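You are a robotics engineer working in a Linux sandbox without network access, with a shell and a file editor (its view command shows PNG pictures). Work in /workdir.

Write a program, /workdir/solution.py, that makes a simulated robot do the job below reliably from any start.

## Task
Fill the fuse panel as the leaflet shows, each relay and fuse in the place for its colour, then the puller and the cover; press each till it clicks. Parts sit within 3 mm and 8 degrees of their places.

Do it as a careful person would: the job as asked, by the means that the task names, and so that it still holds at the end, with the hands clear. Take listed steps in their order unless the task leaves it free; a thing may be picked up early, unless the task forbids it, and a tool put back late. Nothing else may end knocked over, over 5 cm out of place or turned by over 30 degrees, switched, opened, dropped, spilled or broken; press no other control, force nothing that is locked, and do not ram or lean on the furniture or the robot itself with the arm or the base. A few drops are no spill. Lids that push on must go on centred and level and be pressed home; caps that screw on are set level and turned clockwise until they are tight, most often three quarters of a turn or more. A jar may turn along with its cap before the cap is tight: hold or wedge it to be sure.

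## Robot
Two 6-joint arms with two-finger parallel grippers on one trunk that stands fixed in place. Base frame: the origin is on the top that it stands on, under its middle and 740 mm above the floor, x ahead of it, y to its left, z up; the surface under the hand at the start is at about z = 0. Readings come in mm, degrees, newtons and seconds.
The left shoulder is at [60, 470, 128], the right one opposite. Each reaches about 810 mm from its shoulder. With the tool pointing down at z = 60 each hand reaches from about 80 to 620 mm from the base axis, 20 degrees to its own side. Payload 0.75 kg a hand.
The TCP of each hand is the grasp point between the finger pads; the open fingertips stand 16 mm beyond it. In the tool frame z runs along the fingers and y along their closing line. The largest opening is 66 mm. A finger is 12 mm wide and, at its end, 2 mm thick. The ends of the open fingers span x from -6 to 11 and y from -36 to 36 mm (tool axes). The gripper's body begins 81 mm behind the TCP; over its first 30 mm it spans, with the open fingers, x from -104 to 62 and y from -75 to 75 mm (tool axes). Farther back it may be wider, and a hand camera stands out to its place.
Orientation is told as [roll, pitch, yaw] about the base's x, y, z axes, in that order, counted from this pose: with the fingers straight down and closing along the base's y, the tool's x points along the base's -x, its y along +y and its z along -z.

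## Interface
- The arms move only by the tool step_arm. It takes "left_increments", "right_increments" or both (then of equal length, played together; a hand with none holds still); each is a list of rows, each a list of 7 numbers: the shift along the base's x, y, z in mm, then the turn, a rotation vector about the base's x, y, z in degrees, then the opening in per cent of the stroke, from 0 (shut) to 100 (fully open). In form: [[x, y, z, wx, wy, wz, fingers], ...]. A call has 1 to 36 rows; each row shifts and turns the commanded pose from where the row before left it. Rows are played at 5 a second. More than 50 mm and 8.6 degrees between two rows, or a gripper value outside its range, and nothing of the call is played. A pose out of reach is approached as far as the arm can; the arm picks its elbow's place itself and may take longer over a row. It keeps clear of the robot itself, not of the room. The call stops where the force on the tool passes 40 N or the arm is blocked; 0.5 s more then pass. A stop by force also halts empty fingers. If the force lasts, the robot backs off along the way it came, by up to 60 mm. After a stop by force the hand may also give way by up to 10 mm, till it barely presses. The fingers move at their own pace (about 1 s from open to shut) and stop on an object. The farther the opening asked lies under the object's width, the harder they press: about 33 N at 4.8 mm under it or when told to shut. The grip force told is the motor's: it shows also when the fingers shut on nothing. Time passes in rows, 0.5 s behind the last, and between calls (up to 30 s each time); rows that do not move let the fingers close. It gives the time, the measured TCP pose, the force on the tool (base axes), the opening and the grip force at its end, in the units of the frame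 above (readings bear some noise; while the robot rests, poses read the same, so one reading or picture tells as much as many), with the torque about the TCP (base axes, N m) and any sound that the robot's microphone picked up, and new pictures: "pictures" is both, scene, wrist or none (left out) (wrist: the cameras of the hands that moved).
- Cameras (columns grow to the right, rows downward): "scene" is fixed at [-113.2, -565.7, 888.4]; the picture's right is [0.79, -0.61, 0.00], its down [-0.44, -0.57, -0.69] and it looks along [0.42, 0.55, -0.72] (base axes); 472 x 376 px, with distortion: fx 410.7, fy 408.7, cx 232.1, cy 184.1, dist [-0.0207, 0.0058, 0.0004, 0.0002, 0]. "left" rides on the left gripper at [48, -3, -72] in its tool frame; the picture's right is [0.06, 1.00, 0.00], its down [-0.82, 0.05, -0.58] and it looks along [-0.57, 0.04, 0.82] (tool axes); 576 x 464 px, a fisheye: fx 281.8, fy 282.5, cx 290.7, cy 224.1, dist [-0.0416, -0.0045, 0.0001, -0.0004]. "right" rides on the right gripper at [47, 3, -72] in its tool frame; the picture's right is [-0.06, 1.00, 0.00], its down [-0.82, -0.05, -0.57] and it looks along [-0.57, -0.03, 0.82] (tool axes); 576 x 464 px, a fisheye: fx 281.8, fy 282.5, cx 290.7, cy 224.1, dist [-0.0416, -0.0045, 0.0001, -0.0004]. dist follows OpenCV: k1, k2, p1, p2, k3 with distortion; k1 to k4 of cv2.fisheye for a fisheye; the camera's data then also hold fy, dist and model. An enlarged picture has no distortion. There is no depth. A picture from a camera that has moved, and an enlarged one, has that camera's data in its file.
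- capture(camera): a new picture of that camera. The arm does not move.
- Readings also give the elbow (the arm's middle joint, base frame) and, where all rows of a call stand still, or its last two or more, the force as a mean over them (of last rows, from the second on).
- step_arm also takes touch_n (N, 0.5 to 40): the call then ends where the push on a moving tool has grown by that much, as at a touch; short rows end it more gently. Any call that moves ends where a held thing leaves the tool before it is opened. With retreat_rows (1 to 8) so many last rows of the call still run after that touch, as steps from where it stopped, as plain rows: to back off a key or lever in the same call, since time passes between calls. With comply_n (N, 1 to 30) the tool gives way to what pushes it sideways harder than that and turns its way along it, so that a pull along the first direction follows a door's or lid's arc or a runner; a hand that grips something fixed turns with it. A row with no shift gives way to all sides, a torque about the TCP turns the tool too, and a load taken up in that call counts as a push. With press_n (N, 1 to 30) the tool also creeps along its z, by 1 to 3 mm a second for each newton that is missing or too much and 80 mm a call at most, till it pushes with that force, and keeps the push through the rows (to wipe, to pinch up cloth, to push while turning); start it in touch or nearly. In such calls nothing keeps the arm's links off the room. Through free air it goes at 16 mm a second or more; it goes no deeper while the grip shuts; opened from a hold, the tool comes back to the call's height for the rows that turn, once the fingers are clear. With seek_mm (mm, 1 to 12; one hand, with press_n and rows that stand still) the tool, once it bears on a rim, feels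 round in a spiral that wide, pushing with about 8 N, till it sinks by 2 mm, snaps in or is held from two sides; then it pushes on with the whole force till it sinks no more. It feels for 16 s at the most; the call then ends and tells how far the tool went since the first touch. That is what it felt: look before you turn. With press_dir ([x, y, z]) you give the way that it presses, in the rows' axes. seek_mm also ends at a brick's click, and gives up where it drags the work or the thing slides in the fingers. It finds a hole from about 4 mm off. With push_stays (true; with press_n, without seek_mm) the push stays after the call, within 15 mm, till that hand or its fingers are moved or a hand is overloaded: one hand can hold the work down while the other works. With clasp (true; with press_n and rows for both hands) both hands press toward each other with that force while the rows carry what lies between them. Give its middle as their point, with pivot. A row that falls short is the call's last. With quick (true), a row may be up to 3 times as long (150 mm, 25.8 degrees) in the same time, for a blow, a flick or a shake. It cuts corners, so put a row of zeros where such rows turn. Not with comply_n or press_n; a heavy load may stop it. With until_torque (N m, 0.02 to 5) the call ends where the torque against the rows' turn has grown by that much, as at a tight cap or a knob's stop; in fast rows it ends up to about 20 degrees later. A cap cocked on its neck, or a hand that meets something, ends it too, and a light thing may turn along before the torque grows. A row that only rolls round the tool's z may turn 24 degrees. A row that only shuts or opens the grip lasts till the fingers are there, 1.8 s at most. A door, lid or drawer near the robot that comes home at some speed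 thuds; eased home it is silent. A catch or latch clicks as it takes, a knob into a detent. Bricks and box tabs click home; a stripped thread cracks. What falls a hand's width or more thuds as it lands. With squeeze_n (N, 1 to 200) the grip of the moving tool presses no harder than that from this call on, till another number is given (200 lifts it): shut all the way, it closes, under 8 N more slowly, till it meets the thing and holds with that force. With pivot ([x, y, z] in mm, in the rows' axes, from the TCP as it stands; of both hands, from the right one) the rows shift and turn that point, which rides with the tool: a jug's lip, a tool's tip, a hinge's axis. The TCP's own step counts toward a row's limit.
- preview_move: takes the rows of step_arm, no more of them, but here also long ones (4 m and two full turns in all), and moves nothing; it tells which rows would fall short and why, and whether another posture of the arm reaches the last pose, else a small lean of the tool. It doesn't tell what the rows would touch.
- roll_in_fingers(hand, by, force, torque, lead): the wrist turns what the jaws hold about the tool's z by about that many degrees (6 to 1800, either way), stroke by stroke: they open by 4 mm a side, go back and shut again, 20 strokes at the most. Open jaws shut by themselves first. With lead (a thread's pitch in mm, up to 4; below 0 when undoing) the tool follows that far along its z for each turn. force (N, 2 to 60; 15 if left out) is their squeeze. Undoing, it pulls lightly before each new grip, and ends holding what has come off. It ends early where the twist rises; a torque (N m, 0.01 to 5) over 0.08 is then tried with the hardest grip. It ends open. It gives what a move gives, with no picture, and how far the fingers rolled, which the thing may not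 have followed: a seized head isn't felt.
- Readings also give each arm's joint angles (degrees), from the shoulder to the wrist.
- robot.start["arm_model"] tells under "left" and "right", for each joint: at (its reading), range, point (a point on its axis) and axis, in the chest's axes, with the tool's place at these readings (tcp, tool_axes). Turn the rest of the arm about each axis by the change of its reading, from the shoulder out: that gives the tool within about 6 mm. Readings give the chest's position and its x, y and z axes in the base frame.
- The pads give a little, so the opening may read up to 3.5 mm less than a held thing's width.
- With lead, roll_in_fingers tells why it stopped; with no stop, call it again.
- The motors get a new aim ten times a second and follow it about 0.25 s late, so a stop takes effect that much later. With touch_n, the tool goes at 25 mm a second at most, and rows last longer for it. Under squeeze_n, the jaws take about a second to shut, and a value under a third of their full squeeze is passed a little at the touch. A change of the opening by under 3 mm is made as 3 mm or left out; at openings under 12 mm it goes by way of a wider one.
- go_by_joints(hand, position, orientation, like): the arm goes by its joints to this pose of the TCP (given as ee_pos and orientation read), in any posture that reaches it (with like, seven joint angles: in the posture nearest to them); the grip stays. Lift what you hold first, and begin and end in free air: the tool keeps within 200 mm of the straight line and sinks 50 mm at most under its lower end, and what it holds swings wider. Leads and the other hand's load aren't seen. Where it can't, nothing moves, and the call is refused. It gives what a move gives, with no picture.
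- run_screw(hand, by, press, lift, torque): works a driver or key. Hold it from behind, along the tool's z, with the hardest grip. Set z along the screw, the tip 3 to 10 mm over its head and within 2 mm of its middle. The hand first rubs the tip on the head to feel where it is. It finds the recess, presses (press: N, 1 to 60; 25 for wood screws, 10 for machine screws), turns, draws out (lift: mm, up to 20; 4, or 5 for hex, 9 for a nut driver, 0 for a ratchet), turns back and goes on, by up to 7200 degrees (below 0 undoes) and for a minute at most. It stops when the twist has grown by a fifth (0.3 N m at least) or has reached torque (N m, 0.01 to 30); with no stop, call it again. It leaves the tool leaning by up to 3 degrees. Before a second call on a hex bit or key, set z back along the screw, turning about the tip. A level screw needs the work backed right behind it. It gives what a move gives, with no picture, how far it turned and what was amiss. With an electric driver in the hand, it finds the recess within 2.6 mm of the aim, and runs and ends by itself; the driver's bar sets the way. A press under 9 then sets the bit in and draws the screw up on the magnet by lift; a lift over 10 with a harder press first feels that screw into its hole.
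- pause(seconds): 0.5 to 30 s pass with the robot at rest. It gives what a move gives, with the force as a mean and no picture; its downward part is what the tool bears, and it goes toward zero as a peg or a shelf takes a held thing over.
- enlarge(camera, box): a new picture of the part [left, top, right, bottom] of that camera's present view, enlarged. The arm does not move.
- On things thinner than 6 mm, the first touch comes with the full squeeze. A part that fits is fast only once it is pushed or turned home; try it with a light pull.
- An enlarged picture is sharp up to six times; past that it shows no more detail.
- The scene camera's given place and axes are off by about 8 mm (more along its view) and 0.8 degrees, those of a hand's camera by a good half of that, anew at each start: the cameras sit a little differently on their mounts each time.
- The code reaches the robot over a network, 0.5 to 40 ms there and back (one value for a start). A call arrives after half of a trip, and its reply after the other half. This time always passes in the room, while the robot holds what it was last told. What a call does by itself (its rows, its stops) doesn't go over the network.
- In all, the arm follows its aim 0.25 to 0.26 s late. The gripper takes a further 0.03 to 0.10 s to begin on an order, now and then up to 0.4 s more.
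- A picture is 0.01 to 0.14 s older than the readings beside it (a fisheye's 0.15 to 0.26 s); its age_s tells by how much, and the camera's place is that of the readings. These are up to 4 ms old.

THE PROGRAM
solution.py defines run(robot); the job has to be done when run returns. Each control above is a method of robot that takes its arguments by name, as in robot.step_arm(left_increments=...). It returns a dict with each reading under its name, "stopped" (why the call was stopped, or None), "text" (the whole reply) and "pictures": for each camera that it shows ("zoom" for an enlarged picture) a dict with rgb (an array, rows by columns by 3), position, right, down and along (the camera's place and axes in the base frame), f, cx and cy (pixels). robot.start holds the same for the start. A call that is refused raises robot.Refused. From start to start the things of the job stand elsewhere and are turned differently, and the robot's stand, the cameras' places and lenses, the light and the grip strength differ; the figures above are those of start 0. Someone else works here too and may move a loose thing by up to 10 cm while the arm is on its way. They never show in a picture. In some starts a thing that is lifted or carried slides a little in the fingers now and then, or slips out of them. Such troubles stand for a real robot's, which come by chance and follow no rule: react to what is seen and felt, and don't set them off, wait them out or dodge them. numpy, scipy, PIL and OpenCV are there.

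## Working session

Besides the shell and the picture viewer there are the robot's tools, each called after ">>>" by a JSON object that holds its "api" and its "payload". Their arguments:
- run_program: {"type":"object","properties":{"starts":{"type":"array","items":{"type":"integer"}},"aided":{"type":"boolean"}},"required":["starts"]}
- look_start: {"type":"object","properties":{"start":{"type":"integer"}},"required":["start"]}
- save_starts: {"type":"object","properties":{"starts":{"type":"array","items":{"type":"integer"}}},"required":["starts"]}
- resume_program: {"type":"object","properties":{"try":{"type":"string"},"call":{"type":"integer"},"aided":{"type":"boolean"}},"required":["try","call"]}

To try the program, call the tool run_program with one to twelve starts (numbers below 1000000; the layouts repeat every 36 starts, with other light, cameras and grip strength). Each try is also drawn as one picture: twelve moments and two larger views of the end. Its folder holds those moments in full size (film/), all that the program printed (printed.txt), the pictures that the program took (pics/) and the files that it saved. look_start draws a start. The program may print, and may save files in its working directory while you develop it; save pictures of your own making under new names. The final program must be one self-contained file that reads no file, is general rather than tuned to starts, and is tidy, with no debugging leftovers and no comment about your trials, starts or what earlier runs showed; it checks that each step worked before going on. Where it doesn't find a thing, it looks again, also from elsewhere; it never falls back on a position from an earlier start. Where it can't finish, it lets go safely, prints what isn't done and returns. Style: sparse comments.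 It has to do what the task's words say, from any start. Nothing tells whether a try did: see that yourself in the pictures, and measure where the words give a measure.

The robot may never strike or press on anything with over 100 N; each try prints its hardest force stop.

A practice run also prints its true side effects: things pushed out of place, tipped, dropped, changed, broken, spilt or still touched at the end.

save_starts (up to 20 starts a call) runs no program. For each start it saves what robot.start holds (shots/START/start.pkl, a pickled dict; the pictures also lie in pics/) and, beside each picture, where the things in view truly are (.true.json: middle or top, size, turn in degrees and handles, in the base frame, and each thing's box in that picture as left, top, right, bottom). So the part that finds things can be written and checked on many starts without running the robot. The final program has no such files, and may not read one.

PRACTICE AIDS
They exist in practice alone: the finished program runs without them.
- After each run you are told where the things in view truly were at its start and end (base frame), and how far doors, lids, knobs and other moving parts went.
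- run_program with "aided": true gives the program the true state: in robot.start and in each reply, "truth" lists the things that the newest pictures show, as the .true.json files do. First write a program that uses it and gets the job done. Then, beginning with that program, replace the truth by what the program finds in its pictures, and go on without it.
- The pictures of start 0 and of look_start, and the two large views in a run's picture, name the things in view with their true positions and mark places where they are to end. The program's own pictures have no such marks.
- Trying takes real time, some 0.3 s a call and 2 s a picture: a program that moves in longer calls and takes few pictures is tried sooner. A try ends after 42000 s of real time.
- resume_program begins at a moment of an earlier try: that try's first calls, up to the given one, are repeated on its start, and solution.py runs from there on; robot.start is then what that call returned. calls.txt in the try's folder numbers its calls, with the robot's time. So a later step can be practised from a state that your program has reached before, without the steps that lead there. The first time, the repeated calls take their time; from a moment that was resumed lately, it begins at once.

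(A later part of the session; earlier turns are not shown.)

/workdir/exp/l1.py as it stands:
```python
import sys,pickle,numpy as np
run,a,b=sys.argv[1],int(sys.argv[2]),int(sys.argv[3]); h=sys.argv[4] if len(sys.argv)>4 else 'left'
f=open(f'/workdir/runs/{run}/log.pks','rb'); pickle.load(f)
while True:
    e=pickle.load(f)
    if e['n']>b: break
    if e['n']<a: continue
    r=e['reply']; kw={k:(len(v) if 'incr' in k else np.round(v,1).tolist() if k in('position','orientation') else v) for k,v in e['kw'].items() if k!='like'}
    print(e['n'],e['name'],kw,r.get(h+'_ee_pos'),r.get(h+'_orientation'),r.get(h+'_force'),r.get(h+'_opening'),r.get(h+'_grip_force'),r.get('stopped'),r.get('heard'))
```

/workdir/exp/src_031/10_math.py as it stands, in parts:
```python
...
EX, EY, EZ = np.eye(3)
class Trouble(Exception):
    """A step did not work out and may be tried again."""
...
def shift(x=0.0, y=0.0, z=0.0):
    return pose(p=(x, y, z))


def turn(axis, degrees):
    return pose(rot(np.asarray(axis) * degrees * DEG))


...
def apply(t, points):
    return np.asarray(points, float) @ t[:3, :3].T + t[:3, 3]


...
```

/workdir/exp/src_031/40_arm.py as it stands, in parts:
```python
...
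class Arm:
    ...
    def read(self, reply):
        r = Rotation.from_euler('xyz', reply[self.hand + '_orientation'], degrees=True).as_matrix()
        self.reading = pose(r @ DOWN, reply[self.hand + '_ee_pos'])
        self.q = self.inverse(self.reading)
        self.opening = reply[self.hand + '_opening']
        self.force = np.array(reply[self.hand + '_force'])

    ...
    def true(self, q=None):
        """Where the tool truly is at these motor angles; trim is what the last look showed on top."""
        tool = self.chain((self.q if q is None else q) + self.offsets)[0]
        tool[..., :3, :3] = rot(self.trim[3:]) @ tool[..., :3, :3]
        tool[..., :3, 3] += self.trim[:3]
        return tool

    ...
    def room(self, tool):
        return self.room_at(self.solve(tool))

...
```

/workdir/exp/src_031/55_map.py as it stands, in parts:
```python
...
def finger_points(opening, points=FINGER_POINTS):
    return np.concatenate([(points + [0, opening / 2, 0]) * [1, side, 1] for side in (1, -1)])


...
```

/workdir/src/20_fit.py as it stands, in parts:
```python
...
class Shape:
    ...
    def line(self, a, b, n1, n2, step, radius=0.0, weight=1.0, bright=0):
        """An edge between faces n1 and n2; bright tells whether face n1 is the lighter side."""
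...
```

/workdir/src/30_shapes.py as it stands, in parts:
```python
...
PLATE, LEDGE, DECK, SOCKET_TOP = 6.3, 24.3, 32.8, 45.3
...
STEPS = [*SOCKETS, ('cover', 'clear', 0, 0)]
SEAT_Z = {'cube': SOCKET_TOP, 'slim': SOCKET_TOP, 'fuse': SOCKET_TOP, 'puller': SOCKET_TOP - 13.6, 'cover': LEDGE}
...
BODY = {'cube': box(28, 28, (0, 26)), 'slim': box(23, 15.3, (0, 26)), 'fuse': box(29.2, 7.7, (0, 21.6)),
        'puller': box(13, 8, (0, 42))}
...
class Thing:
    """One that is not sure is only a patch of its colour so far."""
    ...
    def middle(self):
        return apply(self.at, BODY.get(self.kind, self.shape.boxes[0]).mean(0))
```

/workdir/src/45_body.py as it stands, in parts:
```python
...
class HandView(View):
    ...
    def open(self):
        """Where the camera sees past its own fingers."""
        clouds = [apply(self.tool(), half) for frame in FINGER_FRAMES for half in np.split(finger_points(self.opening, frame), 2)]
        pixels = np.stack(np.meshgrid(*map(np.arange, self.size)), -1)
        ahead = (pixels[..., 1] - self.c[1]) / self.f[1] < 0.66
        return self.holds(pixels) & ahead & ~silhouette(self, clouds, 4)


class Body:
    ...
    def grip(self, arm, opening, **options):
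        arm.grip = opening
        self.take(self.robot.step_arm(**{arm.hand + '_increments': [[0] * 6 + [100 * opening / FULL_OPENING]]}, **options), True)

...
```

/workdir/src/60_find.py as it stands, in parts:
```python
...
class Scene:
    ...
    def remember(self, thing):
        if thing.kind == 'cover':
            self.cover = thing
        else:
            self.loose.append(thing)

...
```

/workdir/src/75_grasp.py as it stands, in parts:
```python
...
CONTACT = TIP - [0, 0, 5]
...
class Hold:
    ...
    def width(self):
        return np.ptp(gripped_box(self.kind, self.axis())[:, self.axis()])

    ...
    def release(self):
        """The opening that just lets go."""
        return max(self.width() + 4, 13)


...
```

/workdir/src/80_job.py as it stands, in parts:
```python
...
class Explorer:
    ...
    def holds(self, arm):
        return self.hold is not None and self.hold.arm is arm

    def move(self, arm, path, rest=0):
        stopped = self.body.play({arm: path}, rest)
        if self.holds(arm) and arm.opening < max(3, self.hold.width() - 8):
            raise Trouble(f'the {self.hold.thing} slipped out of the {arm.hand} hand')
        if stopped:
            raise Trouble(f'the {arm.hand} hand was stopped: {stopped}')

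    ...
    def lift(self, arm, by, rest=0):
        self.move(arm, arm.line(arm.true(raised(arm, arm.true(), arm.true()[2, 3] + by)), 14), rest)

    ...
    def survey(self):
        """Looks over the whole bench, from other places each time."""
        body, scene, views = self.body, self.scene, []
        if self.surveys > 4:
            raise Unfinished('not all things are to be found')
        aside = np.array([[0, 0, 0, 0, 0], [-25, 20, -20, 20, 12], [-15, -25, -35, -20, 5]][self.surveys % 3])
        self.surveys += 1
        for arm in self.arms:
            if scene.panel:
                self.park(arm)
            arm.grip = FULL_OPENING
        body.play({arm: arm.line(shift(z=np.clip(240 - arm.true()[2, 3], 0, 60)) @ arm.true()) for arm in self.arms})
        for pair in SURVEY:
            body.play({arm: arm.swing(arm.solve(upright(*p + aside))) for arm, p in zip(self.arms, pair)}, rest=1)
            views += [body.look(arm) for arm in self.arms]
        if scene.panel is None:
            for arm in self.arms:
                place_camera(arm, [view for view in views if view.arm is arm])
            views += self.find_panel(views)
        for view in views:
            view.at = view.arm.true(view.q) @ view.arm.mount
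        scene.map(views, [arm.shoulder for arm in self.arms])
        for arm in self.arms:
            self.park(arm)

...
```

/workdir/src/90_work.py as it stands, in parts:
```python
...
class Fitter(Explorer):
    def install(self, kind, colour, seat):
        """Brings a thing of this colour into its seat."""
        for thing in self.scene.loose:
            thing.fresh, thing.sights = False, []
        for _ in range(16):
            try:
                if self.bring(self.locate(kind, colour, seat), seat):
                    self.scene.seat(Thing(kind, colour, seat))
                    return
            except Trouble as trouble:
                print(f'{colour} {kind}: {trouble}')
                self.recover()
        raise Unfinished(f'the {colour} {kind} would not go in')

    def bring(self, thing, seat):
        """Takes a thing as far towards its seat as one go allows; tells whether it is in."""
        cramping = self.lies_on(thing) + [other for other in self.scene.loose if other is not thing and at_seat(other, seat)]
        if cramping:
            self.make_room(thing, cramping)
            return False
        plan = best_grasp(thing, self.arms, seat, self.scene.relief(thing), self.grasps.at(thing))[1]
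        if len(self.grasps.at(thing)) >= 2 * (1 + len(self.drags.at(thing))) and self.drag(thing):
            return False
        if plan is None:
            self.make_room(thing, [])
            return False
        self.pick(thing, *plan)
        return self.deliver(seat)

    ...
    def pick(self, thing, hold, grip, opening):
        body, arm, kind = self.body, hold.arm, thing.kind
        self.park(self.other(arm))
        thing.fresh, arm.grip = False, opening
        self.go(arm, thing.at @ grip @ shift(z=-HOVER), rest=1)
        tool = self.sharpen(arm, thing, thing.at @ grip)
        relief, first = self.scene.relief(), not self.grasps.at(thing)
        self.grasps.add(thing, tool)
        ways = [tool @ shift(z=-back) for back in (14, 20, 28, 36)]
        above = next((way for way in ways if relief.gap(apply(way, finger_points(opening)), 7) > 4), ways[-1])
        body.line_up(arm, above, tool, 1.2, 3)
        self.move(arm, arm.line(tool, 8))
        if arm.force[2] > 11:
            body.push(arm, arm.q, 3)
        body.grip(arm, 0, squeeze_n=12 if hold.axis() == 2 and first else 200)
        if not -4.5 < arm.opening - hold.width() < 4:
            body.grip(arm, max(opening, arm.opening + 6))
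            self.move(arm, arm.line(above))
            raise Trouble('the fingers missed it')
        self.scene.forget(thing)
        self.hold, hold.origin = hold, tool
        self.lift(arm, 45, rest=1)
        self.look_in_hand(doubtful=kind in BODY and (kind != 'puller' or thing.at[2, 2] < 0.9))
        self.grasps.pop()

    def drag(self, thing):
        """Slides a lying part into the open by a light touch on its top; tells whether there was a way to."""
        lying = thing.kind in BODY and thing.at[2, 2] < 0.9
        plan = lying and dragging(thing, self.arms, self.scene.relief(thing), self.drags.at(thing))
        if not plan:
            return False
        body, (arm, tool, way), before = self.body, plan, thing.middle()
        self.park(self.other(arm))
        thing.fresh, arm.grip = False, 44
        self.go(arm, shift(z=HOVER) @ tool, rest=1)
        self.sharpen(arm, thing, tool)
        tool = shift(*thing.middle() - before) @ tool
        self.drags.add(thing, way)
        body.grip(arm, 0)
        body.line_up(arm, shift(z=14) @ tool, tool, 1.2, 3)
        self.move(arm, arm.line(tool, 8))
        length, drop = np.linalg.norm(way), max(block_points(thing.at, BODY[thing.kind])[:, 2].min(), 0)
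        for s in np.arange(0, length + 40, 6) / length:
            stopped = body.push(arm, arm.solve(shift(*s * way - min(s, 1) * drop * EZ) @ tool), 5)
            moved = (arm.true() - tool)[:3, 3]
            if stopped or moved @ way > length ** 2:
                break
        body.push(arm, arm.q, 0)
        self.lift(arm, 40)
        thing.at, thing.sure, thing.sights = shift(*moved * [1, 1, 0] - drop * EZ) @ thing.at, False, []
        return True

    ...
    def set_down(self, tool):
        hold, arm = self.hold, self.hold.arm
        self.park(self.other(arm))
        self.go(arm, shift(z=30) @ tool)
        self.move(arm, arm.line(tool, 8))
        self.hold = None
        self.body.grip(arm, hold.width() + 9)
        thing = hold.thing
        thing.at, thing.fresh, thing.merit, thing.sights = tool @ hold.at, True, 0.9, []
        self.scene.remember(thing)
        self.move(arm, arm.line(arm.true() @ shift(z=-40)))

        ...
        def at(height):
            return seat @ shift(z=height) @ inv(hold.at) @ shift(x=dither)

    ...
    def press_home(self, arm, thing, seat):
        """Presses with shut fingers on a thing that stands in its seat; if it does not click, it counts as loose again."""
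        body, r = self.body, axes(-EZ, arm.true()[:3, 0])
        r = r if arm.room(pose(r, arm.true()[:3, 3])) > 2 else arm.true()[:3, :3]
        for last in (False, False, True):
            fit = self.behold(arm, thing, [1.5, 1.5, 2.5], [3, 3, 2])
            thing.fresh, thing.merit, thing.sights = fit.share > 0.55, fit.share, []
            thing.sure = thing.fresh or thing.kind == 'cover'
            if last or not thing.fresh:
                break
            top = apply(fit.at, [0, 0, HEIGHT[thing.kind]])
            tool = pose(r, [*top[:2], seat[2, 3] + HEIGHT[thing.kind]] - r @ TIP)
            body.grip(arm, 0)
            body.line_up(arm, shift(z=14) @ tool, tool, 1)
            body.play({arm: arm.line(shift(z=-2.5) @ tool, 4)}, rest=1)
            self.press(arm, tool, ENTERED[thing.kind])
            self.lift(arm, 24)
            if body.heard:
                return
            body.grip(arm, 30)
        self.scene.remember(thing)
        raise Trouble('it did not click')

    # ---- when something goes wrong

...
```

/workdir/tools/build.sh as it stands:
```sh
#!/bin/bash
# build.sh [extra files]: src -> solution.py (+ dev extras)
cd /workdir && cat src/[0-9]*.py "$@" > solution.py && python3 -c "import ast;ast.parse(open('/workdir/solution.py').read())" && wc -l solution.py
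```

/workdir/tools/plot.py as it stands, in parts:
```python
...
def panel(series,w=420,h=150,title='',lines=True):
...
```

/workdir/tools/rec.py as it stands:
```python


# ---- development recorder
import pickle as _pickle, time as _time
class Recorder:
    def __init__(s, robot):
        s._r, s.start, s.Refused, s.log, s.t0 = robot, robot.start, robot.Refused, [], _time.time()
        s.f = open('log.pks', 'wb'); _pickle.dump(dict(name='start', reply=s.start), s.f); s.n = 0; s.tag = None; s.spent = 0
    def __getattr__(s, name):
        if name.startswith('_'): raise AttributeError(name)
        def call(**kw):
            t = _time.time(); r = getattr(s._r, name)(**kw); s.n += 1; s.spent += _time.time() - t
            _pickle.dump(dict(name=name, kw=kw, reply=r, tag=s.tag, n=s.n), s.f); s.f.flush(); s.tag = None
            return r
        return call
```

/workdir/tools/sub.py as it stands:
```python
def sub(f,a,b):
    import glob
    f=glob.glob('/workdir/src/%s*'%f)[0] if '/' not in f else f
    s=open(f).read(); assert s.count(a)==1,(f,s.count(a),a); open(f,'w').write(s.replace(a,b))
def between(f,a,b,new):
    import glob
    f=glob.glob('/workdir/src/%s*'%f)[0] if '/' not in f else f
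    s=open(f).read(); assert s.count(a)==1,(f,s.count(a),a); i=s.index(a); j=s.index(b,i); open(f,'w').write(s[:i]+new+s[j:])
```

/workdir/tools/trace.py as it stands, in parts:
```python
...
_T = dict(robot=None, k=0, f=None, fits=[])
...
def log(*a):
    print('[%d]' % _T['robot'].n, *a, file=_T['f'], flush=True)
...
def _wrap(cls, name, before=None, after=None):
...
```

```bash
cd /workdir; for s in 82 46; do echo == $s; grep -v "fit sight\|line_up\|push\|fit hand_over" runs/035_start$s/trace.txt | cut -c1-120 | sed -n 2,24p; done; python3 exp/l1.py 035_start46 41 47 left | cut -c1-200;  python3 exp/l1.py 035_start82 41 47 left | cut -c1-200
```

```text
== 82
[34] INSTALL 0 ('fuse', 'yellow') t=61 real=51 wait=40
[34]   examine yellow?[279, 112, 9]1.05
[37]     seen yellow[278, 106, 10]0.86 yellow?[401, 115, 5]0.30
[37]   pick yellow[278, 106, 10]0.86 left axis 2 open+10 tilt 0 skew 0
[39]     fit behold left 0.88 n165 [-0.7 -0.1  0.8 -0.1 -0.1 -0.4]
[43]     grip left 0.0 32.3 33.1 [-1.6  1.6  4.5]
[45]     STOPPED stopped in row 5 (left hand): the held thing left the tool; the commanded pose is now the measured one
[45] TROUBLE the yellow fuse slipped out of the left hand
[45]   recover
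[46]     grip left 0.0 0.0 23.0 [ 0.5 -2.3  0.6]
[49]   examine yellow?[270, 102, 17]0.60
[52]     seen yellow?[401, 115, 5]0.30 yellow[276, 106, 16]0.84
[52]   drag yellow[276, 106, 16]0.84 ('left', 'tilt 0', array([86.9, 23.3,  0. ]))
[54]     fit behold left 0.90 n154 [-0.4  0.2  1.  -0.5  0.3 -1.5]
[55]     grip left 0.0 0.0 24.3 [1.  0.9 2.8]
[77]   examine yellow?[366, 134, 9]0.84
[80]     fit pullers left 0.12 n16 [-7.5  2.5 -0.  -0.  -0.4  0.5]
[80]     seen yellow[400, 115, 4]0.90
[80]   pick yellow[400, 115, 4]0.90 left axis 0 open+10 tilt 0 skew 0
[82]     fit behold left 0.20 n35 [-1.3  0.2  4.  -0.   3.2 -0. ]
[82] TROUBLE it does not lie as expected
[82]   recover
[84]   examine yellow?[400, 115, 4]0.90
== 46
[34] INSTALL 0 ('fuse', 'yellow') t=62 real=51 wait=40
[34]   examine yellow?[279, 113, 9]0.95
[37]     seen yellow[277, 107, 10]0.84 yellow?[399, 116, 5]0.30
[37]   pick yellow[277, 107, 10]0.84 left axis 2 open+10 tilt 0 skew 0
[39]     fit behold left 0.85 n158 [-1.   0.   1.1 -0.1 -0.1 -0.4]
[43]     grip left 0.0 32.4 32.7 [ 0.4 -0.3  6.8]
[45]     STOPPED stopped in row 5 (left hand): the held thing left the tool; the commanded pose is now the measured one
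[45] TROUBLE the yellow fuse slipped out of the left hand
[45]   recover
[46]     grip left 0.0 0.0 25.9 [-1.1  2.6 -0.4]
[49]   examine yellow?[399, 116, 5]0.30
[52]     seen yellow[400, 117, 4]0.95
[52]   pick yellow[400, 117, 4]0.95 left axis 2 open+6 tilt 0 skew 0
[54]     fit behold left 0.90 n157 [ 1.6  0.5  0.6 -0.  -0.   0. ]
[58]     grip left 0.0 32.7 9.8 [-0.7  1.7  4.7]
[60]     fit look_in_hand left 0.89 n158 [ 1.4  0.2 -0.2  0.1 -1.  -1.9]
[60]   set down [133.4 -29.3  17.7]
[65]   pick yellow[130, -18, 4]0.90 right axis 0 open+15 tilt 0 skew 15
[68]     fit behold right 0.88 n159 [-2.2 -1.1 -1.6  0.1  0.2  0.1]
[72]     grip right 0.0 27.8 33.0 [0.  5.5 7.2]
[74]     fit look_in_hand right 0.90 n144 [ 0.4  1.5  4.8  4.1 -2.   1. ]
[74]   hand over at [210.   0. 120.]
[76]     fit look_in_hand right 0.90 n142 [-0.3 -1.4 -0.4 -1.6  0.3 -0.7]
41 go_by_joints {'hand': 'left', 'position': [271.2, 107.7, 36.7], 'orientation': [1.1, -0.6, -74.6]} [268.7, 107.5, 34.2] [0.8, 0.0, -74.5] [0.4, -1.8, 2.4] 42.9 0.0 None None
42 step_arm {'left_increments': 2} [269.3, 107.4, 20.0] [0.8, 0.0, -74.6] [0.8, 0.0, 7.2] 42.9 0.0 None None
43 step_arm {'left_increments': 1, 'squeeze_n': 200} [268.4, 107.3, 20.1] [0.7, -0.2, -74.6] [0.4, -0.3, 6.8] 32.4 32.7 None None
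44 step_arm {'left_increments': 5} [269.6, 109.1, 63.2] [0.7, 0.4, -74.2] [-1.4, 3.5, 0.0] 0.0 25.5 stopped in row 5 (left hand): the held thing left the tool; the commanded pose is now the measured o
45 go_by_joints {'hand': 'left', 'position': [271.4, 105.9, 72.0], 'orientation': [1.0, -1.0, -74.2]} [269.4, 109.5, 63.3] [0.6, 0.5, -74.2] [-0.8, 2.9, -0.2] 0.0 26.2 None None
46 step_arm {'left_increments': 1} [269.4, 109.5, 63.3] [0.6, 0.5, -74.2] [-1.1, 2.6, -0.4] 0.0 25.9 None None
47 step_arm {'left_increments': 1} [270.3, 109.3, 63.1] [0.9, 0.4, -74.4] [1.0, -1.6, 0.8] 42.7 0.1 None None
41 go_by_joints {'hand': 'left', 'position': [267.8, 106.1, 36.7], 'orientation': [0.8, -0.5, -75.2]} [268.0, 107.7, 34.3] [0.4, 0.0, -74.5] [1.4, -0.3, 2.7] 43.0 0.1 None None
42 step_arm {'left_increments': 2} [269.4, 108.6, 21.0] [0.8, 0.1, -74.6] [1.2, -1.1, 2.5] 43.0 0.0 None None
43 step_arm {'left_increments': 1, 'squeeze_n': 200} [268.1, 108.1, 20.2] [0.7, 0.1, -74.5] [-1.6, 1.6, 4.5] 32.3 33.1 None None
44 step_arm {'left_increments': 5} [269.7, 107.5, 63.4] [1.0, 0.1, -74.4] [1.1, -2.4, 0.6] 0.0 22.6 stopped in row 5 (left hand): the held thing left the tool; the commanded pose is now the measured o
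45 go_by_joints {'hand': 'left', 'position': [271.7, 104.3, 72.2], 'orientation': [1.4, -1.3, -74.4]} [269.8, 107.5, 63.4] [1.0, 0.1, -74.4] [0.3, -1.5, 0.3] 0.0 22.7 None None
46 step_arm {'left_increments': 1} [269.8, 107.5, 63.4] [1.0, 0.1, -74.4] [0.5, -2.3, 0.6] 0.0 23.0 None None
47 step_arm {'left_increments': 1} [269.9, 107.4, 63.4] [1.1, 0.1, -74.4] [0.0, -0.6, -0.2] 43.2 0.0 None None
```

```bash
cd /workdir; sed -n 60,157p src/40_arm*; grep -n "def remember" -B8 -A8 src/60*
```

```text
            points.append(p)
            spins.append(r[..., axis])
            p = p + length * r[..., 2]
        tool = np.zeros(q.shape[:-1] + (4, 4))
        tool[..., :3, :3], tool[..., :3, 3], tool[..., 3, 3] = r, p, 1
        return tool, np.stack(points, -2), np.stack(spins, -2)

    def inverse(self, tool):
        """Joint angles with the elbow up; out of reach, the arm comes out stretched."""
        upper, fore, hand = self.links
        x, y, z = np.moveaxis(tool[..., :3, 3] - hand * tool[..., :3, 2] - self.shoulder, -1, 0)
        bend = np.arccos(np.clip((x * x + y * y + z * z - upper ** 2 - fore ** 2) / (2 * upper * fore), -1, 1))
        lift = np.arctan2(np.hypot(x, y), z) - np.arctan2(fore * np.sin(bend), upper + fore * np.cos(bend))
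        swing = np.arctan2(y, x)
        m = about(1, -lift - bend) @ about(2, -swing) @ tool[..., :3, :3]
        return np.stack([swing, lift, bend, np.arctan2(m[..., 1, 2], m[..., 0, 2]),
                         np.arccos(np.clip(m[..., 2, 2], -1, 1)), np.arctan2(m[..., 2, 1], -m[..., 2, 0])], -1)

    def jacobian(self, q):
        tool, points, spins = self.chain(q)
        return np.c_[np.cross(spins, tool[:3, 3] - points), spins].T

    def sag(self, q):
        """How far the aim has to lead each joint to bear the arm's weight."""
        tool, points, spins = self.chain(q)
        masses = ((0.5, points[2], 2), (0.7, points[4], 3), (1.0, apply(tool, [-20, 0, -100]), 6))
        torque = sum(m * np.cross(spins, p - points)[:, 2] * (np.arange(6) < n) for m, p, n in masses)
        return torque * [0, 1.15, 0.9, 6, 4, 6] * DEG / 1000

    def true(self, q=None):
        """Where the tool truly is at these motor angles; trim is what the last look showed on top."""
        tool = self.chain((self.q if q is None else q) + self.offsets)[0]
        tool[..., :3, :3] = rot(self.trim[3:]) @ tool[..., :3, :3]
        tool[..., :3, 3] += self.trim[:3]
        return tool

    def correct(self, q=None, tool=None):
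        """Takes in that the tool truly stood at this pose; without one, forgets the last correction."""
        self.trim = np.zeros(6)
        if tool is not None:
            model = self.true(q)
            self.trim = np.r_[tool[:3, 3] - model[:3, 3], rotvec(tool[:3, :3] @ model[:3, :3].T)]

    def solve(self, tool):
        tool = np.array(tool)
        tool[..., :3, :3] = rot(-self.trim[3:]) @ tool[..., :3, :3]
        tool[..., :3, 3] -= self.trim[:3]
        return self.inverse(tool) - self.offsets

    def room_at(self, q):
        """Degrees to the nearest joint limit, or to where the elbow would stand out into the room."""
        back = -self.links[0] * np.sin(q[..., 1])
        outwards = -back * np.sin(q[..., 0]) * np.sign(self.shoulder[1])
        elbow = np.minimum(95 - outwards, 165 - back) / 5
        return np.minimum(np.minimum(q - LIMITS[0], LIMITS[1] - q).min(-1) / DEG, elbow)

    def room(self, tool):
        return self.room_at(self.solve(tool))

    def swing(self, q, start=None):
        """A path on which all joints turn evenly."""
        start = self.q if start is None else start
        tools = self.chain(np.linspace(start, q, 9))[0]
        way = np.linalg.norm(np.diff(tools[:, :3, 3], axis=0), axis=1).sum()
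        n = int(max(way / 26, np.abs(q - start).max() / DEG / 4.5)) + 2
        return start + (q - start) * ease(n)[:, None]

    def line(self, tool, step=20.0, start=None):
        """A straight path of the tool."""
        start = self.true(start)
        way, spin = tool[:3, 3] - start[:3, 3], rotvec(tool[:3, :3] @ start[:3, :3].T)
        n = int(max(np.linalg.norm(way) / step, np.linalg.norm(spin) / DEG / 4)) + 1
        return self.solve([pose(rot(s * spin) @ start[:3, :3], start[:3, 3] + s * way) for s in ease(n)])

    def lead(self, q, sides):
        """The aim that brings the joints to q against sag, and against friction when they come from these sides."""
        return q + self.sag(q) + self.slack.mean(0) + sides * (self.slack[1] - self.slack[0]) / 2

    def rows(self, aims):
        rows, at = [], self.chain(self.aim)[0]
        for aim in aims:
            for n in itertools.count(1):
                tools = [at, *self.chain(np.linspace(self.aim, aim, n + 1)[1:])[0]]
                steps = [np.r_[b[:3, 3] - a[:3, 3], rotvec(b[:3, :3] @ a[:3, :3].T) / DEG] for a, b in zip(tools, tools[1:])]
                if (np.linalg.norm(np.reshape(steps, (n, 2, 3)), axis=2) < [49, 8.4]).all():
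                    break
            rows += [[*map(float, step), 100 * self.grip / FULL_OPENING] for step in steps]
            self.aim, at = aim, tools[-1]
        return rows

    def learn(self, sides):
        """Takes in how far the joints, having moved freely, stayed behind their aim."""
        miss = np.clip(self.aim - self.lead(self.q, sides), -DEG, DEG) * np.abs(sides)
        self.slack += miss * np.where(sides * [[-1], [1]] > 0, 0.5, 0.15)
        half = np.clip((self.slack[1] - self.slack[0]) / 2, FRICTION - 0.2 * DEG, FRICTION + 0.3 * DEG)
        edge = np.where(sides > 0, self.slack[1] - half, np.where(sides < 0, self.slack[0] + half, self.slack.mean(0)))
        edge = np.clip(edge, -1.5 * DEG, 1.5 * DEG)
        self.slack = np.array([edge - half, edge + half])
259-        self.face.join(thing.shape, apply(inv(self.panel.at), thing.at[:3, 3]), 0.3 if thing.colour == 'black' else 0.7)
260-
261-    def forget(self, thing):
262-        if thing is self.cover:
263-            self.cover = None
264-        else:
265-            self.loose.remove(thing)
266-
267:    def remember(self, thing):
268-        if thing.kind == 'cover':
269-            self.cover = thing
270-        else:
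271-            self.loose.append(thing)
272-
273-    def map(self, views, shoulders):
274-        """Finds all but the panel anew in wide views."""
275-        cells = grid(0)
```

```bash
cd /workdir; python3 - <<'E'
exec(open('tools/sub.py').read())
sub('90',"""        self.hold, hold.origin = hold, tool
        self.lift(arm, 45, rest=1)
""","""        self.hold, hold.origin = hold, tool
        if not first and kind in BODY:
            self.loosen(arm)
        self.lift(arm, 45, rest=1)
""")
sub('90',"""    def drag(self, thing):
""","""    def loosen(self, arm):
        \"\"\"Rocks what is gripped while lifting it a little, in case it is caught on something.\"\"\"
        pivot = arm.true() @ shift(*CONTACT)
        for height, angle in ((4, 14), (5, -14), (9, 14), (10, -14), (14, 0)):
            tool = shift(z=height) @ pivot @ turn(EX, angle) @ shift(*-CONTACT)
            if arm.room(tool) > 0:
                self.move(arm, arm.line(tool))

    def drag(self, thing):
""")
sub('90',">= 2 * (1 + len(self.drags.at(thing)))",">= 3 * (1 + len(self.drags.at(thing)))")
sub('90',"""        thing.at, thing.sure, thing.sights = shift(*moved * [1, 1, 0] - drop * EZ) @ thing.at, False, []
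""","""        thing.sure, thing.sights = False, []
        self.scene.remember(Thing(thing.kind, thing.colour, shift(*moved * [1, 1, 0] - drop * EZ) @ thing.at, False))
""")
E
cat > exp/e42.py <<'E'

def _drop(s, *a): s.loose[:] = [t for t in s.loose if t.colour != 'yellow' or np.linalg.norm(t.middle()[:2] - (402, 116)) > 25]
_wrap(Scene, 'update', None, _drop); _wrap(Scene, 'map', None, _drop)
_wrap(Explorer, 'move', None, lambda s, r, arm, *a, **k: s.holds(arm) and arm.true()[2, 3] < 80 and log('      moved', arm.true()[:3, 3], arm.force, arm.opening))
def _run(robot):
    f = Fitter(robot); f.survey(); S = f.scene
    _T['limit'] = 7
    kind, colour, x, y = STEPS[6]
    f.install(kind, colour, S.panel.at @ shift(x, y, SEAT_Z[kind]))
E
sed -n '/    def update(self/,/^    def [a-t]/p' src/60*; tools/build.sh tools/rec.py tools/trace.py exp/e42.py
```

```text
    def update(self, close, wide):
        """Takes in a close look: what it shows replaces what was thought to be there."""
        def in_view(thing):
            return seen_on(close, close.open, thing.middle() + corners(box(30, 30, 0))).all()

        slots = [thing.at for thing in self.loose if thing.kind == 'puller' and self.on_carrier(thing.middle()) and in_view(thing)]
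        found = self.parts(close) + [thing for thing in self.pullers([close], slots) if thing.merit > 0.5]
        kind, colour, seat = self.due()
        if kind in BODY and any(thing.colour == colour and at_seat(thing, seat) and in_view(thing) for thing in self.loose):
            standing = self.at_socket(close)
            if standing.merit > 0.72:
                found = [standing] + [thing for thing in found if thing.colour != colour or not at_seat(thing, seat)]
        wood = likeness(close, 'wood')
        for old in list(self.loose):
            heirs = [new for new in found if overlap(new, old) or (new.colour == old.colour and apart(new, old) < 22)]
            if heirs:
                new = min(heirs, key=lambda thing: apart(thing, old) - 10 * (thing.colour == old.colour))
                if old.sure and old.fresh and old.merit > new.merit + 0.05 and new.colour == old.colour:
                    found.remove(new)
                    continue
                new.sights = max(new.sights, old.sights, key=len)
                self.loose.remove(old)
            elif in_view(old):
                old.sure, old.merit = False, old.merit / 2
                bare = seen_on(close, wood, old.middle() + LATTICE * [16, 16, 0]).mean() > 0.85
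                rolled = at_seat(old, seat) and any(new.colour == old.colour and new.sure for new in found)
                if bare or rolled or old.merit < 0.1 or old.kind == 'puller':
                    self.loose.remove(old)
        for thing in found:
            thing.fresh = True
        self.loose += found
        wanted = [colour for _, colour, _, _ in SOCKETS[len(self.seated):]]
        for thing in self.hints([wide]):
            known = sum(other.colour == thing.colour and other.merit > 0.3 for other in self.loose)
            if known < wanted.count(thing.colour) and not in_view(thing) and all(apart(thing, other) > 22 for other in self.loose):
                thing.merit = 0.3
                self.loose.append(thing)
2445 solution.py
```

>>> {"api": "run_program", "payload": {"starts": [82,46,10]}}

```text
start 82: the program ran to its end; ended at 150 s after 102 calls; force stops 0; side effects: none; picture: runs/036_start82/film.png
truly, at the start (base frame, mm): cube relay middle [202.0, -80.0, 14.0], turned 72.0 degrees; cube relay middle [466.0, -68.0, 14.0], turned 61.0 degrees; cube relay middle [433.0, -243.0, 14.0], turned 129.0 degrees; slim relay middle [196.0, 18.0, 8.0], turned -129.0 degrees; slim relay middle [204.0, -147.0, 8.0], turned -67.0 degrees; maxi fuse middle [472.0, 242.0, 4.0], turned -41.0 degrees; maxi fuse middle [404.0, 115.0, 4.0], turned 9.0 degrees; maxi fuse middle [439.0, -153.0, 4.0], turned -158.0 degrees; maxi fuse middle [121.0, 63.0, 4.0], turned -169.0 degrees; maxi fuse middle [405.0, -30.0, 4.0], turned 98.0 degrees; maxi fuse middle [270.0, 103.0, 12.0], turned -158.0 degrees; maxi fuse middle [202.0, 245.0, 4.0], turned -77.0 degrees; maxi fuse middle [466.0, 88.0, 4.0], turned 52.0 degrees; fuse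 puller middle [275.0, -307.0, 25.0], turned -112.0 degrees; panel cover middle [363.0, 425.0, 38.0], turned 179.0 degrees; spare fuse middle [325.0, 168.0, 21.0], turned -90.0 degrees
truly, at the end (base frame, mm): cube relay middle [202.0, -80.0, 14.0], turned 72.0 degrees; cube relay middle [466.0, -68.0, 14.0], turned 61.0 degrees; cube relay middle [433.0, -243.0, 14.0], turned 129.0 degrees; slim relay middle [196.0, 18.0, 8.0], turned -129.0 degrees; slim relay middle [204.0, -147.0, 8.0], turned -67.0 degrees; maxi fuse middle [472.0, 242.0, 4.0], turned -41.0 degrees; maxi fuse middle [404.0, 115.0, 4.0], turned 9.0 degrees; maxi fuse middle [439.0, -153.0, 4.0], turned -158.0 degrees; maxi fuse middle [121.0, 63.0, 4.0], turned -169.0 degrees; maxi fuse middle [405.0, -30.0, 4.0], turned 98.0 degrees; maxi fuse middle [289.0, 40.0, 52.0], turned -90.0 degrees; maxi fuse middle [202.0, 245.0, 4.0], turned -77.0 degrees; maxi fuse middle [466.0, 88.0, 4.0], turned 52.0 degrees; fuse puller middle [275.0, -307.0, 25.0], turned -112.0 degrees; panel cover middle [363.0, 425.0, 38.0], turned 179.0 degrees; spare fuse middle [325.0, 168.0, 21.0], turned -90.0 degrees
yellow fuse: the yellow fuse slipped out of the left hand
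yellow fuse: it does not lie as expected
yellow fuse: the yellow fuse slipped out of the left hand
the yellow fuse slipped out of the left hand

start 46: the program ran to its end; ended at 209 s after 154 calls; force stops 0; side effects: none; picture: runs/036_start46/film.png
truly, at the start (base frame, mm): cube relay middle [202.0, -80.0, 14.0], turned 72.0 degrees; cube relay middle [466.0, -68.0, 14.0], turned 61.0 degrees; cube relay middle [433.0, -243.0, 14.0], turned 129.0 degrees; slim relay middle [196.0, 18.0, 8.0], turned -129.0 degrees; slim relay middle [204.0, -147.0, 8.0], turned -67.0 degrees; maxi fuse middle [472.0, 242.0, 4.0], turned -41.0 degrees; maxi fuse middle [404.0, 115.0, 4.0], turned 9.0 degrees; maxi fuse middle [439.0, -153.0, 4.0], turned -158.0 degrees; maxi fuse middle [121.0, 63.0, 4.0], turned -169.0 degrees; maxi fuse middle [405.0, -30.0, 4.0], turned 98.0 degrees; maxi fuse middle [270.0, 103.0, 12.0], turned -158.0 degrees; maxi fuse middle [202.0, 245.0, 4.0], turned -77.0 degrees; maxi fuse middle [466.0, 88.0, 4.0], turned 52.0 degrees; fuse puller middle [275.0, -307.0, 25.0], turned -112.0 degrees; panel cover middle [363.0, 425.0, 38.0], turned 179.0 degrees; spare fuse middle [325.0, 168.0, 21.0], turned -90.0 degrees
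truly, at the end (base frame, mm): cube relay middle [202.0, -80.0, 14.0], turned 72.0 degrees; cube relay middle [466.0, -68.0, 14.0], turned 61.0 degrees; cube relay middle [433.0, -243.0, 14.0], turned 129.0 degrees; slim relay middle [196.0, 18.0, 8.0], turned -129.0 degrees; slim relay middle [204.0, -147.0, 8.0], turned -67.0 degrees; maxi fuse middle [472.0, 242.0, 4.0], turned -41.0 degrees; maxi fuse middle [404.0, 115.0, 4.0], turned 9.0 degrees; maxi fuse middle [121.0, 63.0, 4.0], turned -169.0 degrees; maxi fuse middle [405.0, -30.0, 4.0], turned 98.0 degrees; maxi fuse middle [289.0, 40.0, 50.0], turned -90.0 degrees; maxi fuse middle [202.0, 245.0, 4.0], turned -77.0 degrees; maxi fuse middle [466.0, 88.0, 4.0], turned 52.0 degrees; fuse puller middle [275.0, -307.0, 25.0], turned -112.0 degrees; panel cover middle [363.0, 425.0, 38.0], turned 179.0 degrees; spare fuse middle [325.0, 168.0, 21.0], turned -90.0 degrees; fuse carrier middle [325.0, 200.0, 8.0], turned -90.0 degrees
yellow fuse: the yellow fuse slipped out of the left hand
the yellow fuse slipped out of the left hand
yellow fuse: the yellow fuse slipped out of the left hand
the yellow fuse slipped out of the left hand
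yellow fuse: the yellow fuse slipped out of the left hand
the yellow fuse slipped out of the left hand

start 10: the program ran to its end; ended at 221 s after 133 calls; force stops 0; side effects: none; picture: runs/036_start10/film.png
truly, at the start (base frame, mm): cube relay middle [202.0, -80.0, 14.0], turned 72.0 degrees; cube relay middle [466.0, -68.0, 14.0], turned 61.0 degrees; cube relay middle [433.0, -243.0, 14.0], turned 129.0 degrees; slim relay middle [196.0, 18.0, 8.0], turned -129.0 degrees; slim relay middle [204.0, -147.0, 8.0], turned -67.0 degrees; maxi fuse middle [472.0, 242.0, 4.0], turned -41.0 degrees; maxi fuse middle [404.0, 115.0, 4.0], turned 9.0 degrees; maxi fuse middle [439.0, -153.0, 4.0], turned -158.0 degrees; maxi fuse middle [121.0, 62.0, 4.0], turned -169.0 degrees; maxi fuse middle [405.0, -30.0, 4.0], turned 98.0 degrees; maxi fuse middle [270.0, 103.0, 12.0], turned -158.0 degrees; maxi fuse middle [202.0, 245.0, 4.0], turned -77.0 degrees; maxi fuse middle [466.0, 88.0, 4.0], turned 52.0 degrees; fuse puller middle [275.0, -308.0, 25.0], turned -112.0 degrees; panel cover middle [363.0, 425.0, 38.0], turned 179.0 degrees; spare fuse middle [325.0, 168.0, 21.0], turned -90.0 degrees
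truly, at the end (base frame, mm): cube relay middle [202.0, -80.0, 14.0], turned 72.0 degrees; cube relay middle [466.0, -68.0, 14.0], turned 61.0 degrees; cube relay middle [433.0, -243.0, 14.0], turned 129.0 degrees; slim relay middle [196.0, 18.0, 8.0], turned -129.0 degrees; slim relay middle [204.0, -147.0, 8.0], turned -67.0 degrees; maxi fuse middle [472.0, 242.0, 4.0], turned -41.0 degrees; maxi fuse middle [404.0, 115.0, 4.0], turned 9.0 degrees; maxi fuse middle [439.0, -153.0, 4.0], turned -158.0 degrees; maxi fuse middle [121.0, 62.0, 4.0], turned -169.0 degrees; maxi fuse middle [405.0, -30.0, 4.0], turned 98.0 degrees; maxi fuse middle [289.0, 40.0, 50.0], turned 90.0 degrees; maxi fuse middle [202.0, 245.0, 4.0], turned -77.0 degrees; maxi fuse middle [466.0, 88.0, 4.0], turned 52.0 degrees; fuse puller middle [275.0, -308.0, 25.0], turned -112.0 degrees; panel cover middle [363.0, 425.0, 38.0], turned 179.0 degrees; spare fuse middle [325.0, 168.0, 21.0], turned -90.0 degrees
yellow fuse: the fingers missed it
yellow fuse: the left hand was stopped: left hand out of reach, approached as far as the arm can
the yellow fuse slipped out of the left hand
```

```bash
cd /workdir; for s in 82 46 10; do echo == $s; grep -v "fit sight\|line_up\|fit hand_over\|fit pullers\|recover" runs/036_start$s/trace.txt | cut -c1-112 | sed -n '4,$p' | awk '/hand over/{exit} {print}' | head -48; done; grep "push\|plugged\|press home" runs/036_start82/trace.txt | cut -c1-110
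```

```text
== 82
[37]     seen yellow[277, 107, 10]0.85 yellow?[400, 115, 5]0.30
[37]   pick yellow[277, 107, 10]0.85 left axis 2 open+10 tilt 0 skew 0
[39]     fit behold left 0.88 n162 [-0.6 -0.5  0.8 -0.1 -0.3 -0.4]
[43]     grip left 0.0 32.8 9.6 [ 1.5 -1.6  5.1]
[45]     STOPPED stopped in row 4 (left hand): the held thing left the tool; the commanded pose is now the measu
[45] TROUBLE the yellow fuse slipped out of the left hand
[46]     grip left 0.0 0.0 0.1 [-1.1  0.5  0.4]
[49]   examine yellow?[268, 101, 17]0.60
[52]     seen yellow[277, 107, 10]0.81 yellow?[399, 115, 5]0.30
[52]   pick yellow[277, 107, 10]0.81 left axis 2 open+10 tilt 20 skew 0
[54]     fit behold left 0.68 n119 [ 0.7  3.7  0.8 -0.1 -0.2  0. ]
[54] TROUBLE it does not lie as expected
[56]   examine yellow?[277, 107, 10]0.81
[59]     seen yellow[401, 116, 4]0.82 yellow[280, 107, 10]0.78 brown?[326, 169, 28]0.14
[59]   pick yellow[280, 107, 10]0.78 left axis 2 open+9 tilt 14 skew 10
[61]     fit behold left 0.67 n136 [ 2.4 -3.8 -6.7 -0.   2.2  0. ]
[65]     eased [ 0.5 -3.8  3.1]
[66]     grip left 0.0 31.6 32.7 [ 2.7 -3.3  2. ]
[67] TROUBLE the yellow fuse slipped out of the left hand
[68]     grip left 0.0 20.9 33.1 [-3.3  5.2 -1.3]
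[72]   examine yellow?[268, 107, 17]0.60
[75]     seen brown?[326, 169, 28]0.14 yellow[268, 105, 20]0.77 yellow?[399, 115, 5]0.30
[75]   pick yellow[268, 105, 20]0.77 left axis 1 open+14 tilt 29 skew 15
[77]     fit behold left 0.86 n63 [-2.7  3.2 -0.  -1.3  1.5  0.9]
[81]     grip left 0.0 6.6 33.2 [ 1.5 -1.2  3.3]
[82]       moved [273.4 102.6  78.4] [-0.7  0.9 -5.4] 6.6
[83]     fit look_in_hand left 0.81 n79 [-0.5 -0.3  1.8  0.2  1.5  0.1]
[83]   plug in left axis 1 depth 13.7 yaw 2
[85]     fit look_in_hand left 0.93 n87 [-1.4 -0.1  5.6  0.8 -2.2  0.2]
[95]       moved [297.1  41.4  68.9] [-1.2  1.8  7.8] 6.6
[96]     push 6 [ 0.3  0.3  5.4 -0.2 -0.1  0.1] [-1.   1.   9.2] [] 
[97]     push 12 [ 0.7  0.4  1.4 -0.1 -0.3 -0. ] [-0.3  0.3  9.4] [] 
[98]     push 19 [ 0.6  0.3 -0.1  0.1 -0.5 -0.1] [-0.2  1.  14.3] ['snap'] 
[99]     push 26 [ 0.6  0.4 -0.1  0.1 -0.6 -0.1] [ 0.9 -4.3 23. ] ['snap'] 
[100]     push 0 [ 0.5  0.2  0.  -0.1 -0.7 -0.1] [ 5.4 -8.8  3.1] ['snap'] 
[102]   plugged True
[102] END real=132
== 46
[37]     seen yellow[278, 107, 10]0.84 yellow?[401, 116, 5]0.30
[37]   pick yellow[278, 107, 10]0.84 left axis 2 open+10 tilt 0 skew 0
[39]     fit behold left 0.85 n158 [-0.9  0.1  0.9 -0.1 -0.  -0.4]
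[43]     grip left 0.0 34.0 9.0 [0.2 0.5 7.2]
[44] TROUBLE the yellow fuse slipped out of the left hand
[45]     grip left 0.0 7.8 0.1 [ 0.7 -1.7 -1.3]
[49]   examine yellow?[269, 101, 17]0.60
[52]     seen yellow[278, 108, 10]0.86 yellow?[400, 116, 5]0.30
[52]   pick yellow[278, 108, 10]0.86 left axis 2 open+10 tilt 20 skew 0
[54]     fit behold left 0.74 n131 [-0.   3.4  0.9 -0.2  0.3  0.1]
[60]     grip left 0.0 31.9 33.4 [0.2 2.6 0.9]
[61] TROUBLE the yellow fuse slipped out of the left hand
[62]     grip left 0.0 21.3 32.8 [-1.7  2.8 -0.3]
[64]     STOPPED stopped in row 3 (left hand): the held thing left the tool; the commanded pose is now the measu
[67]   examine yellow?[210, -66, 5]0.16
[71]     seen teal[206, -141, 8]0.91 black[203, -85, 14]0.91
[71]   examine yellow?[275, 107, 17]0.60
[75]     seen teal[206, -141, 8]0.91 black[203, -85, 14]0.91 yellow[277, 108, 10]0.77 yellow?[400, 116, 5]0.30
[75]   pick yellow[277, 108, 10]0.77 left axis 2 open+10 tilt 0 skew 0
[77]     fit behold left 0.66 n127 [-0.6  1.2  0.7 -0.1 -3.5  0.1]
[81]     grip left 0.0 32.4 33.1 [-0.1  1.   3.8]
[82] TROUBLE the yellow fuse slipped out of the left hand
[83]     grip left 0.0 21.9 32.8 [-2.2  3.8  0.1]
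[87]   examine yellow?[272, 105, 17]0.60
[90]     seen teal[206, -141, 8]0.91 black[203, -85, 14]0.91 yellow[270, 105, 18]0.74 yellow?[400, 116, 5]0.30
[90]   drag yellow[270, 105, 18]0.74 ('left', 'tilt 0', array([-61.8, -16.6,   0. ]))
[92]     fit behold left 0.92 n159 [ 0.4  2.9  6.7 -2.3  1.5 -0.8]
[93]     grip left 0.0 0.0 24.6 [1.9 0.6 2.8]
[97]     push 5 [275.7 107.7  37.2  -0.8 179.6  -0.5] [ 3.9 -2.2  5.5] [] 
[98]     push 5 [276.7 108.2  36.3  -0.9 179.2  -0.7] [ 6.8 -3.   6.6] [] 
[99]     push 5 [276.8 108.4  35.8  -2.2 178.9  -1. ] [ 8.8 -2.4  8.7] [] 
[100]     push 5 [275.8 107.8  35.9  -2.8 178.6  -1. ] [ 9.2 -0.8 10.2] [] 
[101]     push 5 [274.9 107.7  36.   -3.4 178.2  -1.5] [11.6 -1.4 11. ] [] 
[102]     push 5 [241.4  97.4  29.7   0.7 179.7  -0.8] [-0.4 -1.3  1.7] [] 
[103]     push 5 [237.3  97.2  28.1   0.3 179.8  -0.6] [ 0.4 -0.4  1.8] [] 
[104]     push 5 [231.7  96.   26.    0.3 179.9  -0.4] [ 1.5 -2.1  2.5] [] 
[105]     push 5 [225.4  94.3  24.3   0.3 179.9  -0.2] [ 1.1 -2.2  2. ] [] 
[106]     push 5 [220.1  93.1  23.    0.1 179.9  -0.2] [ 1.6 -3.   2.1] [] 
[107]     push 5 [213.4  91.9  20.9   0.2 179.9  -0. ] [ 1.9 -3.8  1.4] [] 
[108]     push 5 [ 207.7   90.5   20.    -0.1 -180.     0. ] [ 1.6 -3.4  0. ] [] 
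[109]     push 0 [ 207.2   90.6   20.    -0.1 -179.9   -0.2] [ 0.3 -3.4 -0.8] [] 
[110]   examine yellow?[270, 106, 26]0.74
[113]     seen teal[206, -141, 8]0.91 black[203, -85, 14]0.91 yellow?[272, 107, 10]0.72 yellow?[402, 118, 5]0.30
[113]   examine yellow?[208, 90, 12]0.00
[116]     seen teal[206, -141, 8]0.91 black[203, -85, 14]0.91 yellow?[272, 107, 10]0.72 yellow?[401, 117, 5]0.30
[116]   examine yellow?[272, 107, 10]0.72
[119]     seen teal[206, -141, 8]0.91 black[203, -85, 14]0.91 yellow[274, 106, 20]0.95 yellow[401, 116, 4]0.84
[119]   pick yellow[274, 106, 20]0.95 left axis 1 open+15 tilt 26 skew 18
== 10
[37]     seen yellow?[277, 107, 13]0.74 yellow?[400, 115, 5]0.30
[37]   examine yellow?[277, 107, 13]0.74
[40]     seen yellow[279, 107, 10]0.88 yellow[401, 115, 4]0.85
[40]   pick yellow[279, 107, 10]0.88 left axis 2 open+10 tilt 0 skew 0
[42]     fit behold left 0.86 n162 [-2.   0.2 -1.6 -0.   0.8 -0. ]
[46]     grip left 0.0 41.6 9.8 [ 0.6 -2.  10.6]
[48] TROUBLE the fingers missed it
[50]   examine yellow[278, 105, 10]0.88
[53]     seen yellow[278, 106, 10]0.97 yellow[401, 115, 4]0.87
[53]   pick yellow[278, 106, 10]0.97 left axis 2 open+10 tilt 10 skew 0
[56]     fit behold left 0.81 n117 [ 2.   1.7 -0.  -0.2  0.3 -0.2]
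[60]     grip left 0.0 31.8 32.9 [ 0.7 -0.6  5.9]
[62]     STOPPED left hand out of reach, approached as far as the arm can
[62] TROUBLE the left hand was stopped: left hand out of reach, approached as far as the arm can
[63]     grip left 0.0 31.8 32.6 [ 0.9  0.3 -2.2]
[65]     STOPPED stopped in row 3 (left hand): the held thing left the tool; the commanded pose is now the measu
[68]   examine yellow?[267, 109, 17]0.60
[71]     seen yellow[276, 107, 14]0.82 yellow?[400, 115, 5]0.30
[71]   pick yellow[276, 107, 14]0.82 left axis 2 open+16 tilt 15 skew 18
[73]     fit behold left 0.92 n170 [-0.1 -2.1  1.  -6.1  0.9  3.5]
[77]     grip left 0.0 36.5 32.4 [ 0.5 -1.6  5.8]
[78]       moved [271.7 107.8  25.2] [-3.8  5.1 -3.9] 33.9
[79]       moved [265.3 106.7  29.8] [ 3.  -7.   0.8] 33.9
[80]       moved [269.8 107.9  32.8] [-4.9  7.6  0.1] 34.2
[81]       moved [265.  106.8  31.7] [ 2.2 -6.3 -3.2] 34.2
[82]       moved [268.1 108.2  37.5] [-4.6  6.7  0.2] 34.2
[83]       moved [267.4 108.4  79.9] [-0.9  1.4 -5. ] 34.2
[84]     fit look_in_hand left 0.49 n94 [ 0.4 -0.9 -0.2 -2.  -6.1 -1.6]
[84]     fit look_in_hand left 0.54 n107 [-1.9 -3.9  1.6 -0.5 -4.2  6.4]
[84]   set down [128.8 -24.9  17.4]
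[85]       moved [128.  -24.6  48.2] [-0.5 -1.9  3. ] 34.1
[86]       moved [128.6 -25.2  17.8] [ 0.8 -0.9  2.1] 34.1
[88]   pick yellow[130, -18, 7]0.90 right axis 0 open+10 tilt 10 skew 0
[91]     fit behold right 0.95 n134 [-1.9  6.4  2.4 -0.  -4.8 -0.2]
[95]     eased [-0.1  0.4  1.3]
[96]     grip right 0.0 27.5 33.3 [0.9 1.9 1.1]
[97]       moved [132.4 -28.6  60.7] [ 1.9 -0.5 -4.3] 27.5
[98]     fit look_in_hand right 0.84 n126 [-0.1  3.5  3.5  6.1  0.5  0.1]
[96]     push 6 [ 0.3  0.3  5.4 -0.2 -0.1  0.1] [-1.   1.   9.2] [] 
[97]     push 12 [ 0.7  0.4  1.4 -0.1 -0.3 -0. ] [-0.3  0.3  9.4] [] 
[98]     push 19 [ 0.6  0.3 -0.1  0.1 -0.5 -0.1] [-0.2  1.  14.3] ['snap'] 
[99]     push 26 [ 0.6  0.4 -0.1  0.1 -0.6 -0.1] [ 0.9 -4.3 23. ] ['snap'] 
[100]     push 0 [ 0.5  0.2  0.  -0.1 -0.7 -0.1] [ 5.4 -8.8  3.1] ['snap'] 
[102]   plugged True
```

```bash
cd /workdir; python3 - <<'E'
exec(open('tools/sub.py').read())
sub('90',"""        self.hold = None
        body.grip(arm, hold.release())
        self.lift(arm, 32, rest=1)
        if not body.heard:
""","""        self.hold = None
        fingers_met_socket = apply(at(0), finger_points(hold.width()))[:, 2].min() < SOCKET_TOP + 2.5
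        body.grip(arm, hold.release())
        self.lift(arm, 32, rest=1)
        if fingers_met_socket or not body.heard:
""")
sub('90',"""            if body.heard:
                return
            body.grip(arm, 30)
        self.scene.remember(thing)
        raise Trouble('it did not click')
""","""            if body.heard:
                break
            body.grip(arm, 30)
        if not body.heard:
            self.scene.remember(thing)
            raise Trouble('it did not click')
""")
sub('90',"for _ in range(16):","for _ in range(24):")
sub('80',"if self.surveys > 4:","if self.surveys > 7:")
E
cp -r src exp/src_037; tools/build.sh tools/rec.py tools/trace.py
```

```text
2438 solution.py
```

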